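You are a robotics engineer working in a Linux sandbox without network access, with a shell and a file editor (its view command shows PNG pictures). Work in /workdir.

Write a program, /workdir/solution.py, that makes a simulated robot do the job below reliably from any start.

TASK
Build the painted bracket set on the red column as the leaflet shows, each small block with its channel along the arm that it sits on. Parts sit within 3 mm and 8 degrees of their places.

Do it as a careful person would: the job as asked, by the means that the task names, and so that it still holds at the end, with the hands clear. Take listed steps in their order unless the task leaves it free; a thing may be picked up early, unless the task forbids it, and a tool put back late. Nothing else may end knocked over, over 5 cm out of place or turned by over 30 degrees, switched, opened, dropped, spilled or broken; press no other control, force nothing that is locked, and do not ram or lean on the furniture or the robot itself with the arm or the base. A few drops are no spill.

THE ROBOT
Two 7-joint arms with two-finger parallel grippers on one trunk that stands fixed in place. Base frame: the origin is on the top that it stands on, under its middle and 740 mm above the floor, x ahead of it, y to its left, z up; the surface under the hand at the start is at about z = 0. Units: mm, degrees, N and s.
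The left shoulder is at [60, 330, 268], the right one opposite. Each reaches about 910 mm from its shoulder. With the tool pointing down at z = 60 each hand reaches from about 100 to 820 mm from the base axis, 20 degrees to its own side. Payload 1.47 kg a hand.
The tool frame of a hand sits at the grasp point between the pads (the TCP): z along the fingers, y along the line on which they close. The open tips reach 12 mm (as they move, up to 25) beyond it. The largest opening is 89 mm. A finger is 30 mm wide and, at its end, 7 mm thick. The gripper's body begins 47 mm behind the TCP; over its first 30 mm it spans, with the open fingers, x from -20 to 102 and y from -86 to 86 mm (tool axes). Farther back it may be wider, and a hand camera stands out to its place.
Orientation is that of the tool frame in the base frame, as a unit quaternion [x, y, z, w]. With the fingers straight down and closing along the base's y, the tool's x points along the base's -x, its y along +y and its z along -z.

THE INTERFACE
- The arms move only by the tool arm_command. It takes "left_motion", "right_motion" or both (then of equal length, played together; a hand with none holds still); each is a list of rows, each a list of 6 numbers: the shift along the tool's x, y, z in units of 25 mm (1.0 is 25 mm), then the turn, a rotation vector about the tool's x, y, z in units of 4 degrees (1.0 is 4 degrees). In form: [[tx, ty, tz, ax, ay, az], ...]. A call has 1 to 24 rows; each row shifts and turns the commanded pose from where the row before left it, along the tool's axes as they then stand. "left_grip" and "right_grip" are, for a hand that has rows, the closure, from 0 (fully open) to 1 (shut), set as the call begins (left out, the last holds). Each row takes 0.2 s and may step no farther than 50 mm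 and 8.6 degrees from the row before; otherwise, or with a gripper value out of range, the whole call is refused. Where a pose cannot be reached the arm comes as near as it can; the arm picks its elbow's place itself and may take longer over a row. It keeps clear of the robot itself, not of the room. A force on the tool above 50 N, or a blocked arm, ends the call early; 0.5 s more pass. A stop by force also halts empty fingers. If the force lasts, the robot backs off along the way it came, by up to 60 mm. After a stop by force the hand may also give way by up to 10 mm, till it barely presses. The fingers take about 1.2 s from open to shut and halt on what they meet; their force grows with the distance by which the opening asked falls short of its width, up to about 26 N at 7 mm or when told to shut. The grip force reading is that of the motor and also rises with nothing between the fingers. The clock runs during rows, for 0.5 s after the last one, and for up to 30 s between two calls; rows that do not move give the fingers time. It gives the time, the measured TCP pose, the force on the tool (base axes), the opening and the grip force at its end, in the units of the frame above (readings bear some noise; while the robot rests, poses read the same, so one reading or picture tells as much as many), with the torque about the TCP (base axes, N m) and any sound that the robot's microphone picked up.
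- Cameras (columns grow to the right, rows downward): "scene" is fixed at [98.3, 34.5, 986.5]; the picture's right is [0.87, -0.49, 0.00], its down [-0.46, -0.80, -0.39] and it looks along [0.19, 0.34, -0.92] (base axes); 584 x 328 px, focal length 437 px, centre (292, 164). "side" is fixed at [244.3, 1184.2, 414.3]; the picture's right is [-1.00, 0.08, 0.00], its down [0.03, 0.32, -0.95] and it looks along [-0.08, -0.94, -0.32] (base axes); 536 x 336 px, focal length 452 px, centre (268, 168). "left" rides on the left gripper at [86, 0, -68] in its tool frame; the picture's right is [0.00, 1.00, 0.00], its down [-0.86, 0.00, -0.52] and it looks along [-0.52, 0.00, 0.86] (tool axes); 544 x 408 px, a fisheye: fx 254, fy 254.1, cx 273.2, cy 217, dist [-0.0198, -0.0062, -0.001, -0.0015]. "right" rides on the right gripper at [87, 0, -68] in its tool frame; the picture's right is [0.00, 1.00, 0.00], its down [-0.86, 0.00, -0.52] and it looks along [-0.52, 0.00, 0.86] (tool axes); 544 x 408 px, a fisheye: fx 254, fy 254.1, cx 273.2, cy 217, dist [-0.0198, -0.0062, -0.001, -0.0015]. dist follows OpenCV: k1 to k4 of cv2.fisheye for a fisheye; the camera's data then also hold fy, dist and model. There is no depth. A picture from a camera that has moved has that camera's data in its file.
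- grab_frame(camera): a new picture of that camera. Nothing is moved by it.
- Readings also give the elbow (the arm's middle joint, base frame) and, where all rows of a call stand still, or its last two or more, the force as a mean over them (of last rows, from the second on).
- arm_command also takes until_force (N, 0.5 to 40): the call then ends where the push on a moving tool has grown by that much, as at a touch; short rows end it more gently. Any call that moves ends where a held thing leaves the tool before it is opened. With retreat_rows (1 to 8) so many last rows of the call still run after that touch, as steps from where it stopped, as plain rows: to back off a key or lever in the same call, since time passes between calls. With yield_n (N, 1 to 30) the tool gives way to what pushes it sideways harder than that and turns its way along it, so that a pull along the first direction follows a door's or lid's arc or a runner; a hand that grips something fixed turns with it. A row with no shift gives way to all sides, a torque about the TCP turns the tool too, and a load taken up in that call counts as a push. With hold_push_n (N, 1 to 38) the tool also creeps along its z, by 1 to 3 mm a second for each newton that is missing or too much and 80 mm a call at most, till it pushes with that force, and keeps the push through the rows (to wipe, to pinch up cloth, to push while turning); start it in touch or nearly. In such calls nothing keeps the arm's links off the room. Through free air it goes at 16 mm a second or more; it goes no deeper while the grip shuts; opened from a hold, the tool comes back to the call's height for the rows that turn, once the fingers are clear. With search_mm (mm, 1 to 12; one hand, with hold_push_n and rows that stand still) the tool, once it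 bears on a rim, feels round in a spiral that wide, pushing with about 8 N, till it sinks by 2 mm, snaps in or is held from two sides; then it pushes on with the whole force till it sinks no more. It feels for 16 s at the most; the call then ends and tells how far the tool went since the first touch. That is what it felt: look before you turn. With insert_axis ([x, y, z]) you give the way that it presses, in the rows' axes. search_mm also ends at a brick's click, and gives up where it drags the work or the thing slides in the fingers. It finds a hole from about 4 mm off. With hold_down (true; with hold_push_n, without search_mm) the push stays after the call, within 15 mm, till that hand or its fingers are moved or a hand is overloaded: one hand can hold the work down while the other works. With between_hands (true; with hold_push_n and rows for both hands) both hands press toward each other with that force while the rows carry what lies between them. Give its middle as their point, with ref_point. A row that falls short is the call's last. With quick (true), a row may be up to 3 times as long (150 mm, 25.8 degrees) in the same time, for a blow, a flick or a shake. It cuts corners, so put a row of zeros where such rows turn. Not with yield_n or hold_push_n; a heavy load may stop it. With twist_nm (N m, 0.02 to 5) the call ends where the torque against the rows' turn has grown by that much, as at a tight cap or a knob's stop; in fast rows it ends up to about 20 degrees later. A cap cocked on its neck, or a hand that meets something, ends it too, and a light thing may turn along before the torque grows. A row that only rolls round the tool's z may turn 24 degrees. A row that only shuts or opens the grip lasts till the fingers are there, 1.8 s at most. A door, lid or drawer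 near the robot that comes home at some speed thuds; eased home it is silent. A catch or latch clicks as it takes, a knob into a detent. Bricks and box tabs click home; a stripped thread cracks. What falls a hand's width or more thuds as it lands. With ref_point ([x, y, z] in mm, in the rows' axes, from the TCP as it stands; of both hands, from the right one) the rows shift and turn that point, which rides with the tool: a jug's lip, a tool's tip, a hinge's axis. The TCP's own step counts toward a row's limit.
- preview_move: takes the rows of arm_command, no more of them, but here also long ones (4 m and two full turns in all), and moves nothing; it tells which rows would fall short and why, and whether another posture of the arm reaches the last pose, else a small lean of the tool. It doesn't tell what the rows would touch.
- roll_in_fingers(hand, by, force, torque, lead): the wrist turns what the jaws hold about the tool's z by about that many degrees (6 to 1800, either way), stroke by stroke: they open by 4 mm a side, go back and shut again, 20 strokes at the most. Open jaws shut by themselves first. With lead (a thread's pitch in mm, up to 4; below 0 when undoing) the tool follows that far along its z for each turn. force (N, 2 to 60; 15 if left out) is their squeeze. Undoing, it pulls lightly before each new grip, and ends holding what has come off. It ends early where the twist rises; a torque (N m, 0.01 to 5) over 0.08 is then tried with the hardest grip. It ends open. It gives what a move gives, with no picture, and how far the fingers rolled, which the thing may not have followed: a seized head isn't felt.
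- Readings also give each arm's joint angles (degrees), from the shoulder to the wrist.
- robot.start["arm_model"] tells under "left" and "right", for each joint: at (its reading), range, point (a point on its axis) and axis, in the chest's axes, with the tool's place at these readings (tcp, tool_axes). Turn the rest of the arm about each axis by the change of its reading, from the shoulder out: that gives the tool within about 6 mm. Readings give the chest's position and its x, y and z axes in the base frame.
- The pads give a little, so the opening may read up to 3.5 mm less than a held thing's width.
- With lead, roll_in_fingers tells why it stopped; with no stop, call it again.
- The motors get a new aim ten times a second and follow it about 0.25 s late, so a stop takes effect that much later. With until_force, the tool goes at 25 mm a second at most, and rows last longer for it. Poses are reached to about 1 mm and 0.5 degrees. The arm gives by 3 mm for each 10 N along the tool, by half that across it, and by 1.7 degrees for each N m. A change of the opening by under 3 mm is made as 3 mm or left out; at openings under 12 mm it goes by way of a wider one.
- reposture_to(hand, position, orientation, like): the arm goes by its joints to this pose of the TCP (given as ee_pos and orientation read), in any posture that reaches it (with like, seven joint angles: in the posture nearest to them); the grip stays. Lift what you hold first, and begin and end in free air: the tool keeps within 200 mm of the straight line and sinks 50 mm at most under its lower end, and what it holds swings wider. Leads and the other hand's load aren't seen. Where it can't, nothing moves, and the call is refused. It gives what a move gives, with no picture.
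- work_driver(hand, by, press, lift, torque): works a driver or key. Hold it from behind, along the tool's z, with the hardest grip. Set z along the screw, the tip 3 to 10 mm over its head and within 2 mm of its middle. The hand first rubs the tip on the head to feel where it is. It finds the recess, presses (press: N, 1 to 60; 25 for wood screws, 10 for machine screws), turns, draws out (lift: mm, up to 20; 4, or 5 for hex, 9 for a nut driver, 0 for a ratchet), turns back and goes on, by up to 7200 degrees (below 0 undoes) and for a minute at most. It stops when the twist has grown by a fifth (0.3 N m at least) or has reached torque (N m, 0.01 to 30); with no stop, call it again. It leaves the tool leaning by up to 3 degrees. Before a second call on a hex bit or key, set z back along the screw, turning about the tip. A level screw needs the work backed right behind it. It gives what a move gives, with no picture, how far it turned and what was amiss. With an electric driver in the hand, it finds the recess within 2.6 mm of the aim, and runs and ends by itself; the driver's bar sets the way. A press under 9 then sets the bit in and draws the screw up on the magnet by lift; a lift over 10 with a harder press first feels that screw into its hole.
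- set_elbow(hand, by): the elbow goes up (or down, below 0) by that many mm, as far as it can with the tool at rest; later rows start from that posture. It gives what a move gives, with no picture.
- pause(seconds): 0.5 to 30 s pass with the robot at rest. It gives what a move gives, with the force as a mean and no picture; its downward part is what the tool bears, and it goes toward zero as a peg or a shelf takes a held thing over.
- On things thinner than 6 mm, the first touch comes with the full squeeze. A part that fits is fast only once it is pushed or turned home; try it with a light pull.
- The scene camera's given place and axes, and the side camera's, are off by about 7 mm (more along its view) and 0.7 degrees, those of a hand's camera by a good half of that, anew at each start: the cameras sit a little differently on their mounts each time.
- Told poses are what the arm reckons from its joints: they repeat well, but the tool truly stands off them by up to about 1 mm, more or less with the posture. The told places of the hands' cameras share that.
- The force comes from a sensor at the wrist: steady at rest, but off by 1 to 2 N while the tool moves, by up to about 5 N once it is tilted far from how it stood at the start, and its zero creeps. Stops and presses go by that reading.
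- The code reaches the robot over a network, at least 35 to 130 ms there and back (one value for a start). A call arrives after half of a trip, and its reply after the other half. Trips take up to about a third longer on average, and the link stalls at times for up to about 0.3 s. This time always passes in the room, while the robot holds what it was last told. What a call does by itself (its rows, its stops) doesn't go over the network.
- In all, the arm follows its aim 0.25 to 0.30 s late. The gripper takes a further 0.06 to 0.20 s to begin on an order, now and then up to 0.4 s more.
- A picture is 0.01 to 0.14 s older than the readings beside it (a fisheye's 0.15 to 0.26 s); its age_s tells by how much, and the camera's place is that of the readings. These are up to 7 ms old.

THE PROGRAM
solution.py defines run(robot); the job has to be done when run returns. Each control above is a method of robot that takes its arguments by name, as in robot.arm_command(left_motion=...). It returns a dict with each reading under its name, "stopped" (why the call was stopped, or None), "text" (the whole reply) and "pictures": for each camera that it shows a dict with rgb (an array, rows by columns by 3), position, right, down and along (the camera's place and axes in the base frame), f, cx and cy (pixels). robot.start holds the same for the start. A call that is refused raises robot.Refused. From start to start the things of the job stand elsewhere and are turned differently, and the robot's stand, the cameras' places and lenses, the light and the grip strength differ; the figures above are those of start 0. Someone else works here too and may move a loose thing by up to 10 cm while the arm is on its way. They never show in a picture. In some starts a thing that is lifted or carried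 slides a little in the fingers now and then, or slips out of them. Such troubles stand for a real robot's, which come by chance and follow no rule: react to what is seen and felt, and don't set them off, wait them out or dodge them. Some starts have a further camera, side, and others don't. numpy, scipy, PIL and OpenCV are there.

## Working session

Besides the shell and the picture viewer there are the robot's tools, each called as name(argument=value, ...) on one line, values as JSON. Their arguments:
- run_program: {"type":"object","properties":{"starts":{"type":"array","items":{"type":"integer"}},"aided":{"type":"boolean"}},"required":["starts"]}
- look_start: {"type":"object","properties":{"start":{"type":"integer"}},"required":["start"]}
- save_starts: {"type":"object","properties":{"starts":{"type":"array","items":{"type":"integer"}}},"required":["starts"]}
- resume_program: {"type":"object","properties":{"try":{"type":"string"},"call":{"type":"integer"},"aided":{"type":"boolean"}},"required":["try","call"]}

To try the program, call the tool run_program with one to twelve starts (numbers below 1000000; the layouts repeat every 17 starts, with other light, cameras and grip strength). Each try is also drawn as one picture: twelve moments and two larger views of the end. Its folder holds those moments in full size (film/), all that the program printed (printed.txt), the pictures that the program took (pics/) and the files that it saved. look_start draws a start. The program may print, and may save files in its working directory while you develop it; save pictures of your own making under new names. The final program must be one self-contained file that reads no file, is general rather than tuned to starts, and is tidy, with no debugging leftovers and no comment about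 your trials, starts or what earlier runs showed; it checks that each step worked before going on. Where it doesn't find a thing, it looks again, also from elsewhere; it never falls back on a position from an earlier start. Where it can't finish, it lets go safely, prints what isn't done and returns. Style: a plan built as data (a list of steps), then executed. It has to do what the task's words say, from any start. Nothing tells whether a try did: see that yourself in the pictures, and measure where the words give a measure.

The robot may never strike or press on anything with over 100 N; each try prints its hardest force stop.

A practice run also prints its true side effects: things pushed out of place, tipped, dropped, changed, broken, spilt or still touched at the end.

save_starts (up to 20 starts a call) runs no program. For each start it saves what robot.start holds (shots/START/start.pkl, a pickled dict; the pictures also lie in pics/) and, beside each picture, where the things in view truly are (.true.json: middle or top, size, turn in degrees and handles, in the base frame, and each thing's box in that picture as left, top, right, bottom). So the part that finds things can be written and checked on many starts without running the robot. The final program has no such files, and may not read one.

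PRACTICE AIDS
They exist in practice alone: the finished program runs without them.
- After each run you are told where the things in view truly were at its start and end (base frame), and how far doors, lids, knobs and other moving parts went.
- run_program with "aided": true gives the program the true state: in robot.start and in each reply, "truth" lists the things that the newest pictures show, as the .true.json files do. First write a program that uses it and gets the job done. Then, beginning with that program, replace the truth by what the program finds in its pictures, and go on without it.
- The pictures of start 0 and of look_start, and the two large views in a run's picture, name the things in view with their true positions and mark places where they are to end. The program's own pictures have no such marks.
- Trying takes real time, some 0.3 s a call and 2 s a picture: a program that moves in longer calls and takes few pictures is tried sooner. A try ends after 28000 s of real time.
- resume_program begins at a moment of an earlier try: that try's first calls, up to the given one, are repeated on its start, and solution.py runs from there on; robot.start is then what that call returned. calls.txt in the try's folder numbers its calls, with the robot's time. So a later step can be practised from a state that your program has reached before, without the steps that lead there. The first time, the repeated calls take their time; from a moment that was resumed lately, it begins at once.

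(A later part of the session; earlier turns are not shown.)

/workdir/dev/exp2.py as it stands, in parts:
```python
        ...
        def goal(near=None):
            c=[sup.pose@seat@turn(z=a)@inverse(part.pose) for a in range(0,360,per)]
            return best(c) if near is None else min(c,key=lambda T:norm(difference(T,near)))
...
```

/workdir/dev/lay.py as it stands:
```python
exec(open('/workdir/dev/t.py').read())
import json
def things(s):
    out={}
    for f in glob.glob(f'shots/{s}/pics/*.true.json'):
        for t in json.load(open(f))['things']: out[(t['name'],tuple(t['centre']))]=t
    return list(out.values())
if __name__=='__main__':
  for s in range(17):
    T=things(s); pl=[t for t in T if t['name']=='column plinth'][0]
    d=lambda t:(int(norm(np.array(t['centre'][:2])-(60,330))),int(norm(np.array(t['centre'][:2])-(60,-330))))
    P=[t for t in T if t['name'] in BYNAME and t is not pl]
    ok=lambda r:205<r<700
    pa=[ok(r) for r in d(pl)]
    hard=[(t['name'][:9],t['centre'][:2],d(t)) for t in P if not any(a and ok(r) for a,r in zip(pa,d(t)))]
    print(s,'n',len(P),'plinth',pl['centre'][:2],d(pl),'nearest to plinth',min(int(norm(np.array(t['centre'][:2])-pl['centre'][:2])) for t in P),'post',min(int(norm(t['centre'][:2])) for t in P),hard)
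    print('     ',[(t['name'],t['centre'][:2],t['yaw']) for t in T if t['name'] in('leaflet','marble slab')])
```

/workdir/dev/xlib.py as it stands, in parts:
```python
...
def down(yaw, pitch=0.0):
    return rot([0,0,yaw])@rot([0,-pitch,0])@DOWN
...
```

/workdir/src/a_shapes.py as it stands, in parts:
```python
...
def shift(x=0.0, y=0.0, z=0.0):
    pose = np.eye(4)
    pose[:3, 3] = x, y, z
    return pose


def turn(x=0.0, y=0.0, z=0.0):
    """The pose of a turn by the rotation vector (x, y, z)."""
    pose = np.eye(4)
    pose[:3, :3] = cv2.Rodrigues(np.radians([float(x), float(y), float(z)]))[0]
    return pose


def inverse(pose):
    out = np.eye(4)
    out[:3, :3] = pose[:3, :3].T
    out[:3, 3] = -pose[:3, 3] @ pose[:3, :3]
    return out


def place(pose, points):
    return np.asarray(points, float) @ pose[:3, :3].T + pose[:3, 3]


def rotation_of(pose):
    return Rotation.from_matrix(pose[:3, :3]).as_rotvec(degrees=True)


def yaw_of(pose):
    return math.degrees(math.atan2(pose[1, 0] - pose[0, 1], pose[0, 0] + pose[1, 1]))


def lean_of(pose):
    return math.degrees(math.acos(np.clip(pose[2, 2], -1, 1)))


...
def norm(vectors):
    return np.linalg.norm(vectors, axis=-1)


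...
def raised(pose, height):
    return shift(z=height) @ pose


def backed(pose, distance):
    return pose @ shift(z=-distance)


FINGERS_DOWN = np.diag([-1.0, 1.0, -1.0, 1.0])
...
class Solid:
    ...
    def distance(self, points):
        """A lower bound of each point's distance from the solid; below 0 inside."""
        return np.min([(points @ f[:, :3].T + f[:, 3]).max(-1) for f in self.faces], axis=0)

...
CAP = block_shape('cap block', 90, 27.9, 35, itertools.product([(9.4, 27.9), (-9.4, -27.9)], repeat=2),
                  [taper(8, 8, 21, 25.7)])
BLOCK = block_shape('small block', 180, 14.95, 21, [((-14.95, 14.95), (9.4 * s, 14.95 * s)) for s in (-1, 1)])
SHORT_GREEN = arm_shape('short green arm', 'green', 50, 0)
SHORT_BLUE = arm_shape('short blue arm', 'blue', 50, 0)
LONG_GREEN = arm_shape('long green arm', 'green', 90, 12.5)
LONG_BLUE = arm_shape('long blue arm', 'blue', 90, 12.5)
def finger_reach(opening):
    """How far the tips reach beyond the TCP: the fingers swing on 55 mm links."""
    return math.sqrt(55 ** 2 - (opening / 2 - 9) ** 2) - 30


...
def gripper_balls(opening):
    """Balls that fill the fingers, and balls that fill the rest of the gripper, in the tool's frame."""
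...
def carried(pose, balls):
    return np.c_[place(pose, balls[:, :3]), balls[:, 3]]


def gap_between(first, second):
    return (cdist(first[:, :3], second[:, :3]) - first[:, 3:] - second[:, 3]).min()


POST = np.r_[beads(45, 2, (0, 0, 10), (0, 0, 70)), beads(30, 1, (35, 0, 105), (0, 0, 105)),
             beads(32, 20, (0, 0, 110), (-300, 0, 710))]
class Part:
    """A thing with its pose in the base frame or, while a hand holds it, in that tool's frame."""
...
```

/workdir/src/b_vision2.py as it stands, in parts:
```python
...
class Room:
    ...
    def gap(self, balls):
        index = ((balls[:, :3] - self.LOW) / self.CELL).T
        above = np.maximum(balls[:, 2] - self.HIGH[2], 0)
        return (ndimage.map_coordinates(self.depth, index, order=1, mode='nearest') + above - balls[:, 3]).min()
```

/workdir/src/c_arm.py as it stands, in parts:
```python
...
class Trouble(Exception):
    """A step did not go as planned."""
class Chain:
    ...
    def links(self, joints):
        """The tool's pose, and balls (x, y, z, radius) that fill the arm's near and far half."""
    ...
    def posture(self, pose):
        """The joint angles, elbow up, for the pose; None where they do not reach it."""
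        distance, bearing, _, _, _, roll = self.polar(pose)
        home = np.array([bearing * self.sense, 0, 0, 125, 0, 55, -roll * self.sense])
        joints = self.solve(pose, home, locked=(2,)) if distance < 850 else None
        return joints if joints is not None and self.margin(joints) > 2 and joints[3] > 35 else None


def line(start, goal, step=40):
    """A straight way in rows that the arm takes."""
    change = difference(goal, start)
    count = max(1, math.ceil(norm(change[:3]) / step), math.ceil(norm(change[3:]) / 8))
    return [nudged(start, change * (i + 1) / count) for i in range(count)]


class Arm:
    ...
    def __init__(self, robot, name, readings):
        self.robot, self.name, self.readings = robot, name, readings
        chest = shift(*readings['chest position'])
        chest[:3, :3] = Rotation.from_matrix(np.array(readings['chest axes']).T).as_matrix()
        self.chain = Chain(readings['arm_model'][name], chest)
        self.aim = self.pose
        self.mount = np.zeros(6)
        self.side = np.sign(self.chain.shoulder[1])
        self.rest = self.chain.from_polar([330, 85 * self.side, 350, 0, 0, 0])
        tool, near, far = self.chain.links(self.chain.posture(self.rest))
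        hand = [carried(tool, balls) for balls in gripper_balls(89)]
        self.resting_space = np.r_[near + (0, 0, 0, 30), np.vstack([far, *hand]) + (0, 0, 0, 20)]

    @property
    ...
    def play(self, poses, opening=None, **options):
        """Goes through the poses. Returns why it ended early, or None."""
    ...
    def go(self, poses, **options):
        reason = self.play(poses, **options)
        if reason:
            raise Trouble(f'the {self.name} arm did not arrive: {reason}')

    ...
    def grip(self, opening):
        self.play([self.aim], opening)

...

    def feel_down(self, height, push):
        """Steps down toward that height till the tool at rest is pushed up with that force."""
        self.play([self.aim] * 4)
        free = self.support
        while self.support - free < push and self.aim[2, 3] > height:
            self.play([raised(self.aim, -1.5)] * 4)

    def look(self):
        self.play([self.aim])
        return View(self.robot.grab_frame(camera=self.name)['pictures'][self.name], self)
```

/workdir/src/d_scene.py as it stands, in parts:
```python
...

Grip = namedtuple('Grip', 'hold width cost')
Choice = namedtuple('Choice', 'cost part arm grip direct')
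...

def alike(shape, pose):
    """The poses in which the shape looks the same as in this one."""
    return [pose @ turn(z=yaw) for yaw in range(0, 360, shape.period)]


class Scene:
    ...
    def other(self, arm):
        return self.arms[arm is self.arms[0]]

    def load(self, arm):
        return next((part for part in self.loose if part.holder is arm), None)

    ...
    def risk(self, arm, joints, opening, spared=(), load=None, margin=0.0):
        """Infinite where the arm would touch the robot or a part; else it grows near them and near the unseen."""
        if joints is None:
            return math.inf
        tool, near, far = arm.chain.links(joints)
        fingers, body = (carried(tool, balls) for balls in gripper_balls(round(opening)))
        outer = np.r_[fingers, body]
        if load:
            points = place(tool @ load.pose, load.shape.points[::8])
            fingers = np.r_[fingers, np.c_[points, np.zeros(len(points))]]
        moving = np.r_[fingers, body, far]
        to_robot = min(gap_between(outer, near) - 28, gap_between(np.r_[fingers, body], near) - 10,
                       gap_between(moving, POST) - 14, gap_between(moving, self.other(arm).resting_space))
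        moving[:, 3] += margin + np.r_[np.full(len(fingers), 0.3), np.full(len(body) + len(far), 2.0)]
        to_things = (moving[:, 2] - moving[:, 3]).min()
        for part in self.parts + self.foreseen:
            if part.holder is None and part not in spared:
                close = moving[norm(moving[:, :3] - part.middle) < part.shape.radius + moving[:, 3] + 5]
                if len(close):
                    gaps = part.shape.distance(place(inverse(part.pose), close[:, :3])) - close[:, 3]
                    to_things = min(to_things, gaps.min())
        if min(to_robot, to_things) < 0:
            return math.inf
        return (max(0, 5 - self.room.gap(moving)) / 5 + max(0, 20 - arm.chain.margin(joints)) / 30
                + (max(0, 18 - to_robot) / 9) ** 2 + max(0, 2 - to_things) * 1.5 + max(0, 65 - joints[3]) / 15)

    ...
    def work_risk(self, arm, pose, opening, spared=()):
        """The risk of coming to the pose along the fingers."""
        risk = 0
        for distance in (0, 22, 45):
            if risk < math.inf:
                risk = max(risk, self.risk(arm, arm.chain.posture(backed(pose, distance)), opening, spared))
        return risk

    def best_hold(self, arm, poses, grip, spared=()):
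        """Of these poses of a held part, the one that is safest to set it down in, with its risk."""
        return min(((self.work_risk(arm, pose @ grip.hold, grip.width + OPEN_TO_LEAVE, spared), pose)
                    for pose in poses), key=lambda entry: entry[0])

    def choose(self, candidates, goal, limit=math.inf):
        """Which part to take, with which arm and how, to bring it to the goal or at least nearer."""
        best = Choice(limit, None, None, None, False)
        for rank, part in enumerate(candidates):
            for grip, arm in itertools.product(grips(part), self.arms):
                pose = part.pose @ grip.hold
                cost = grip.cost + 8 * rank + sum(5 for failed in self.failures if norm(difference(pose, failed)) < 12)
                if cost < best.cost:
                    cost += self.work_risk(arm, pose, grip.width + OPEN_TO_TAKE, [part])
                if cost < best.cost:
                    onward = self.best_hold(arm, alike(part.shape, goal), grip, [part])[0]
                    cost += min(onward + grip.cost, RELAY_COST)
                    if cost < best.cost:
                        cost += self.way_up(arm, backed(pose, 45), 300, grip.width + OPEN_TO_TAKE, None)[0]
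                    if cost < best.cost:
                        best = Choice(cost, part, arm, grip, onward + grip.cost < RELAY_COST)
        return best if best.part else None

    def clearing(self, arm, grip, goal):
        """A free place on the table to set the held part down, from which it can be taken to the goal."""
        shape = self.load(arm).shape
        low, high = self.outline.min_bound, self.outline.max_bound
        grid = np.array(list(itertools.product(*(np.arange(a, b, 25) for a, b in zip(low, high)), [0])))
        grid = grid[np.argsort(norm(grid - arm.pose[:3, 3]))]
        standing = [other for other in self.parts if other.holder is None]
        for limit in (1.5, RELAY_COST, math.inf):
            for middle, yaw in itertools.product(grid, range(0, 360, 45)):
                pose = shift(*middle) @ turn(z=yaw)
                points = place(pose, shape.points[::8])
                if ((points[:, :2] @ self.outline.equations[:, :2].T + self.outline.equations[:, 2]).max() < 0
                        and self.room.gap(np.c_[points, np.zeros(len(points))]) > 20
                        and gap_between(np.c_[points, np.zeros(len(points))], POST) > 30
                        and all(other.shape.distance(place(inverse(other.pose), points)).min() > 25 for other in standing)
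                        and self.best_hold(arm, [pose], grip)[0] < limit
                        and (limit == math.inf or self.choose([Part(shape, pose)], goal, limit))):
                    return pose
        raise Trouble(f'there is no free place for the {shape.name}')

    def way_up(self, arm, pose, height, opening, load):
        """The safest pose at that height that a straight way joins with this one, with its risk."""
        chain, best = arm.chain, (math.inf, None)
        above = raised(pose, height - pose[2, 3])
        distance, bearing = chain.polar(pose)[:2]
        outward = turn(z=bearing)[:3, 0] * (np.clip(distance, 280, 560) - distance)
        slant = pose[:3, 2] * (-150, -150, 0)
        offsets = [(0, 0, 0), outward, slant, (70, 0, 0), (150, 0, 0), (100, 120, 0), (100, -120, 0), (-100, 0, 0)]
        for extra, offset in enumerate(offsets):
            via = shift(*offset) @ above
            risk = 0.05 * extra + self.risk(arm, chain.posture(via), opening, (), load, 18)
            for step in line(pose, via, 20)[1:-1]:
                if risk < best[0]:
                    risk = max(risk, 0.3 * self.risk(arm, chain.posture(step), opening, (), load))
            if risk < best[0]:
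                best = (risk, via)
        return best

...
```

```bash
cd /workdir; cp -r src /workdir/dev/src_ctx5; python3 - <<'EOF'
import re
p='src/d_scene.py'; s=open(p).read()
a=s.index("Grip = namedtuple"); b=s.index("def alike(")
s=s[:a]+'''# A grip: the tool's pose in the part's frame, the part's width between the pads, the opening to take it with,
# and the pose in which it can set the part down.
Grip = namedtuple('Grip', 'hold width opening cost rest')
Choice = namedtuple('Choice', 'cost part arm grip direct')

# For each shape: its width between the pads, and (offset toward the camera, height of the tips, cost).
FINGER_PLACES = {
    CAP: (56, [(0, 10, 0)]),
    BLOCK: (30, [(0, 3.3, 0)]),
    SHORT_GREEN: (18, [(0, 16.5, 0), (28, 16.5, 1), (-28, 16.5, 1), (46, 8, 2), (-46, 8, 2)]),
    SHORT_BLUE: (18, [(28, 16.5, 0), (-28, 16.5, 0), (46, 8, 1.5), (-46, 8, 1.5)]),
    LONG_GREEN: (18, [(0, 14, 0), (28, 23, 1), (60, 18, 3), (-60, 18, 3)]),
    LONG_BLUE: (18, [(28, 23, 0), (60, 18, 3), (-60, 18, 3)]),
}
TILTS = (0, -12, 12, -20, 20, -25, 25, -30, 30, -35, 35, 45)
OPEN_TO_TAKE, OPEN_TO_LEAVE = 20, 10
RELAY_COST = 6


@lru_cache
def upright_grips(shape):
    """The ways to hold a part from above."""
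    width, places = FINGER_PLACES[shape]
    ways = []
    for (along, height, cost), yaw, tilt in itertools.product(places, range(0, 360, 90 if width > 20 else 180), TILTS):
        rise = 15.5 * math.sin(math.radians(abs(tilt)))
        hold = turn(z=yaw) @ shift(-along, 0, height + rise) @ backed(FINGERS_DOWN @ turn(y=tilt), finger_reach(width))
        if height + 2 * rise < shape.high[2] + 5:
            ways.append(Grip(hold, width, width + OPEN_TO_TAKE, cost + abs(tilt) / 10, np.eye(4)))
    return ways


@lru_cache
def all_round_grips(shape):
    """The ways to hold a part from any side. The nearer to upright one can set it down, the cheaper it is."""
    if shape.colour == 'gold':
        tilts = range(-180, 180, 15)
        pinches = [(shift(z=0.7 * shape.high[2]) @ turn(z=yaw), FINGER_PLACES[shape][0]) for yaw in range(0, 360, 90)]
    else:
        tilts, (near, far) = (0, -20, 20, 35), (25, 42) if shape.high[0] < 80 else (56, 60)
        pinches = [(shift(end * along, 0, shape.high[2] - 19.5) @ turn(x=roll) @ turn(z=yaw), width)
                   for roll, width, along in ((0, 18, far), (90, 26, near), (-90, 26, near), (180, 18, near))
                   for end in (-1, 1) for yaw in (0, 180)]
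    ways = []
    for (pinch, width), tilt, depth, room in itertools.product(pinches, tilts, (5, 0), (OPEN_TO_TAKE, OPEN_TO_LEAVE)):
        hold = pinch @ backed(FINGERS_DOWN @ turn(y=tilt), finger_reach(width) - depth)
        rest = turn(*rotation_of(FINGERS_DOWN @ turn(y=np.clip(tilt, -30, 45)) @ inverse(hold)))
        rest = turn(z=-yaw_of(rest)) @ rest
        cost = lean_of(rest) / 10 + (5 - depth) / 4 + (OPEN_TO_TAKE - room) / 6
        ways.append(Grip(hold, width, width + room, cost, raised(rest, -Part(shape, rest).foot)))
    return ways


def grips(part):
    """The ways to take a part as it lies, cheapest first."""
    if part.standing:
        ways = upright_grips(part.shape)
    else:
        slants = [(grip, 180 - lean_of(part.pose @ grip.hold)) for grip in all_round_grips(part.shape)]
        ways = [grip._replace(cost=grip.cost + slant / 25) for grip, slant in slants if slant < 62]
    return sorted(ways, key=lambda grip: grip.cost)


'''+s[b:]
s=s.replace("gap_between(moving, self.other(arm).resting_space))","gap_between(moving, self.other(arm).space))")
s=s.replace('''                    cost += self.work_risk(arm, pose, grip.width + OPEN_TO_TAKE, [part])
                if cost < best.cost:
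                    onward = self.best_hold(arm, alike(part.shape, goal), grip, [part])[0]
                    cost += min(onward + grip.cost, RELAY_COST)
                    if cost < best.cost:
                        cost += self.way_up(arm, backed(pose, 45), 300, grip.width + OPEN_TO_TAKE, None)[0]
                    if cost < best.cost:
                        best = Choice(cost, part, arm, grip, onward + grip.cost < RELAY_COST)
        return best if best.part else None
''','''                    cost += self.work_risk(arm, pose, grip.opening, [part])
                if cost < best.cost:
                    goals = alike(part.shape, goal)
                    onward = grip.cost + self.best_hold(arm, goals, grip, [part])[0] if part.standing else math.inf
                    cost += min(onward, RELAY_COST)
                    if cost < best.cost:
                        cost += self.way_up(arm, backed(pose, 45), 300, grip.opening, None)[0]
                    if cost < best.cost:
                        best = Choice(cost, part, arm, grip, onward < RELAY_COST)
        return best if best.part else None

    def meeting(self, giver, grip):
        """Where and how the other hand can take the held part by a grip that is a quarter turn nearer to upright."""
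        taker, shape = self.other(giver), self.load(giver).shape
        best = Choice(math.inf, None, taker, None, False)
        for second in all_round_grips(shape):
            first_axis, second_axis = grip.hold[:3, 2], second.hold[:3, 2]
            if (abs(lean_of(grip.rest) - lean_of(second.rest) - 90) > 10 or grip.hold[0, 3] * second.hold[0, 3] > 0
                    or second.cost > lean_of(second.rest) / 10):
                continue
            level = turn(x=180 + math.degrees(math.atan2(*(first_axis + second_axis)[1:])))
            for z, x, y, yaw in itertools.product((150, 330), (300, 400, 500), (0, -120, 120), range(0, 360, 30)):
                pose, risk = shift(x, y, z) @ turn(z=yaw) @ level, z / 300
                if risk >= best.cost or (pose @ grip.hold)[1, 2] * giver.side > -0.4:
                    continue
                joints = giver.chain.posture(pose @ grip.hold)
                risk += self.risk(giver, joints, grip.width, (), self.load(giver), 20)
                if risk < best.cost:
                    with giver.staying(joints):
                        risk += self.work_risk(taker, pose @ second.hold, second.opening)
                if risk < best.cost:
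                    best = Choice(risk, Part(shape, pose), taker, second, False)
        if not best.part:
            raise Trouble(f'the hands cannot meet to turn the {shape.name}')
        return best
''')
a=s.index("    def clearing("); b=s.index("    def way_up(")
s=s[:a]+'''    def is_clear(self, points):
        """Whether the points lie on the kit's stretch of table, well away from everything."""
        balls, sides = np.c_[points, np.zeros(len(points))], self.outline.equations
        return ((points[:, :2] @ sides[:, :2].T + sides[:, 2]).max() < 0
                and self.room.gap(balls) > 20 and gap_between(balls, POST) > 30
                and all(part.shape.distance(place(inverse(part.pose), points)).min() > 25
                        for part in self.parts if part.holder is None))

    def clearing(self, arm, grip, goal):
        """A free place on the table to set the held part down, from which it can be taken to the goal."""
        shape = self.load(arm).shape
        low, high = self.outline.min_bound, self.outline.max_bound
        grid = np.array(list(itertools.product(*(np.arange(a, b, 25) for a, b in zip(low, high)), [0])))
        grid = grid[np.argsort(norm(grid - arm.pose[:3, 3]))]
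        for limit in (1.5, RELAY_COST, math.inf):
            for middle, yaw in itertools.product(grid, range(0, 360, 45)):
                upright = shift(*middle) @ turn(z=yaw)
                rest = upright @ grip.rest
                if (self.is_clear(place(rest, shape.points[::8]))
                        and self.best_hold(arm, [raised(rest, 5)], grip)[0] < limit
                        and (limit == math.inf or self.choose([Part(shape, upright)], goal, limit))):
                    return rest
        raise Trouble(f'there is no free place for the {shape.name}')

'''+s[b:]
open(p,'w').write(s)

p='src/c_arm.py'; s=open(p).read()
s=s.replace('''        tool, near, far = self.chain.links(self.chain.posture(self.rest))
        hand = [carried(tool, balls) for balls in gripper_balls(89)]
        self.resting_space = np.r_[near + (0, 0, 0, 30), np.vstack([far, *hand]) + (0, 0, 0, 20)]
''','''        self.space = self.resting_space = self.space_of(self.chain.posture(self.rest), 89)

    def space_of(self, joints, opening):
        """Balls that the other arm has to keep out of."""
        tool, near, far = self.chain.links(joints)
        hand = [carried(tool, balls) for balls in gripper_balls(round(opening))]
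        return np.r_[near + (0, 0, 0, 30), np.vstack([far, *hand]) + (0, 0, 0, 20)]

    @contextmanager
    def staying(self, joints=None):
        """Keeps this arm in that posture, or where it is, instead of at rest while the other one works."""
        self.space = self.space_of(self.readings[f'{self.name}_joint angles'] if joints is None else joints, self.opening)
        try:
            yield
        finally:
            self.space = self.resting_space
''')
a=s.index("    def feel_down("); b=s.index("    def look(")
s=s[:a]+'''    def rise_to(self, height, step, **options):
        """Goes straight up or down to that height. Returns why it ended early, or None."""
        return self.play(line(self.aim, raised(self.aim, height - self.aim[2, 3]), step), **options)

    def feel_down(self, careful, lowest, push):
        """Sinks, step by step from the careful height on, till it bears with that force. Tells whether it does."""
        self.go([self.aim] * 4)
        free = self.support
        self.rise_to(careful, 2, until_force=6)
        self.go([self.aim] * 4)
        while self.support - free < push and self.aim[2, 3] > lowest:
            self.go([raised(self.aim, -1.5)] * 4)
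        return self.support - free >= push

'''+s[b:]
open(p,'w').write(s)
EOF
cat /tmp/f1.py; cat dev/plan.py
```

```text
exec(open('/workdir/dev/t.py').read())
import time
def test(run,c0,c1,shape,point,radius,at=None):
    V,C,N=loadrun(run); P=state(N,V,at or c0); views=[v for c,v in V.items() if c0<=c<=c1]
    T=[t for v in views for t in v.rd['truth'] if BYNAME.get(t['name']) is shape]; T={tuple(t['centre']):t for t in T}
    known=[p for p in P if not p.holder and (p.shape is not shape or any(norm(p.middle-np.array(k))<4 and t['tilt']<5 for k,t in T.items()))]
    print(run,len(views),'truth',[(k,t['yaw'],t['tilt']) for k,t in T.items() if not any(norm(p.middle-np.array(k))<4 for p in known)])
    t0=time.time(); L=clouds(views,shape,known,point,radius); print(' clouds',len(L),round(time.time()-t0,1))
    for l in L:
        t0=time.time(); m=l.mean(0); h=np.linalg.svd(l-m,full_matrices=False)[2][0]
        a,p=any_pose(shape,m,h,views,known); print('  ',len(l),m,round(a,2),p and (p.middle,round(lean_of(p.pose)),round(p.foot,1)),round(time.time()-t0,1))
test('018_start56',556,576,BLOCK,(400,0),300)
test('018_start53',599,618,BLOCK,(300,0),300)
test('018_start62',596,615,BLOCK,(300,300),300)
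test('018_start62',596,700,BLOCK,(300,200),600)
test('017_start41',722,742,LONG_BLUE,(350,600),300)
exec(open('/workdir/dev/lay.py').read().split("if __name__")[0])
import time,sys,os
os.chdir('/workdir')
def setup(s):
    st=pickle.load(open(f'shots/{s}/start.pkl','rb')); rd=dict(st)
    arms=[Arm(None,n,rd) for n in ('left','right')]; S=Scene(arms); P=truthparts(things(s))
    S.room.depth=S.room.depth*0+500.
    col=[p for p in P if p.shape is COLUMN][0]; S.built['column']=col; S.loose=[p for p in P if p is not col]
    col.pose=nearest(alike(COLUMN,col.pose),shift(*col.pose[:3,3])@ACROSS)
    S.outline=ConvexHull(np.vstack([place(p.pose,p.shape.corners)[:,:2] for p in P]+[a.chain.shoulder[:2] for a in arms]))
    for a in arms: a.aim=a.rest
    return S,arms,col
def simulate(S,col,steps,quiet=4):
    out=[]
    for step in steps:
        for part in [p for p in S.loose if not hasattr(p,'mv')]:
            with S.foreseeing(part.shape) as goal: later=S.choose([part],goal)
            part.mv=1
            if True:
                c=S.choose([part],goal,later.cost-5.5 if later else math.inf)
                if c:
                    A=c.arm; S.other(A).aim=S.other(A).rest; g=part.pose@c.grip.hold; S.route(A,backed(g,40),c.grip.width+20); A.aim=backed(g,45); part.mv=1
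                    part.pose=inverse(c.grip.hold); part.holder=A
                    with S.foreseeing(part.shape):
                        to=S.clearing(A,c.grip,goal)
                    S.route(A,raised(backed(to@c.grip.hold,30),15),c.grip.width,part)
                    part.pose=to; part.holder=None; A.aim=backed(to@c.grip.hold,45); out.append(f'ASIDE({part.shape.name[:7]} {A.name[0]}{c.cost:.1f} {later and round(later.cost)} {to[:2,3].round()})')
        goal=col.pose@step.place
        for k in range(5):
            c=S.choose(sorted([p for p in S.loose if p.shape is step.shape],key=lambda p:norm(p.middle[:2]-col.middle[:2])),goal)
            if not c: out.append(step.name+':NONE'); return out
            A=c.arm; S.other(A).aim=S.other(A).rest; g=c.part.pose@c.grip.hold; txt=f'{step.name[:7]}{step.name[-2:]}:{A.name[0]}{c.cost:.1f}'; loud=c.cost>quiet
            try:
                v=S.route(A,backed(g,40),c.grip.width+20); A.aim=backed(g,45)
                c.part.pose=inverse(c.grip.hold); c.part.holder=A
                if c.direct: to=S.best_hold(A,alike(step.shape,goal),c.grip)[1]
                else: to=S.clearing(A,c.grip,goal); txt+='R'
                v=S.route(A,raised(to@c.grip.hold,60),c.grip.width,c.part)
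            except Trouble as e: txt+=' '+str(e)+str((c.part.holder is not None,g[:3,3].round(),A.chain.polar(g).round(),A.chain.polar(A.aim).round())); to=goal; loud=True
            if loud: out.append(txt)
            c.part.pose=to; c.part.holder=None; A.aim=backed(to@c.grip.hold,45)
            if c.direct: S.loose.remove(c.part); S.built[step.name]=c.part; break
    return out
if __name__=='__main__':
  for s in range(int(sys.argv[1]),17,2):
    S,arms,col=setup(s); t0=time.time(); out=simulate(S,col,PLAN); print(s,round(time.time()-t0),' '.join(out),flush=True)
```

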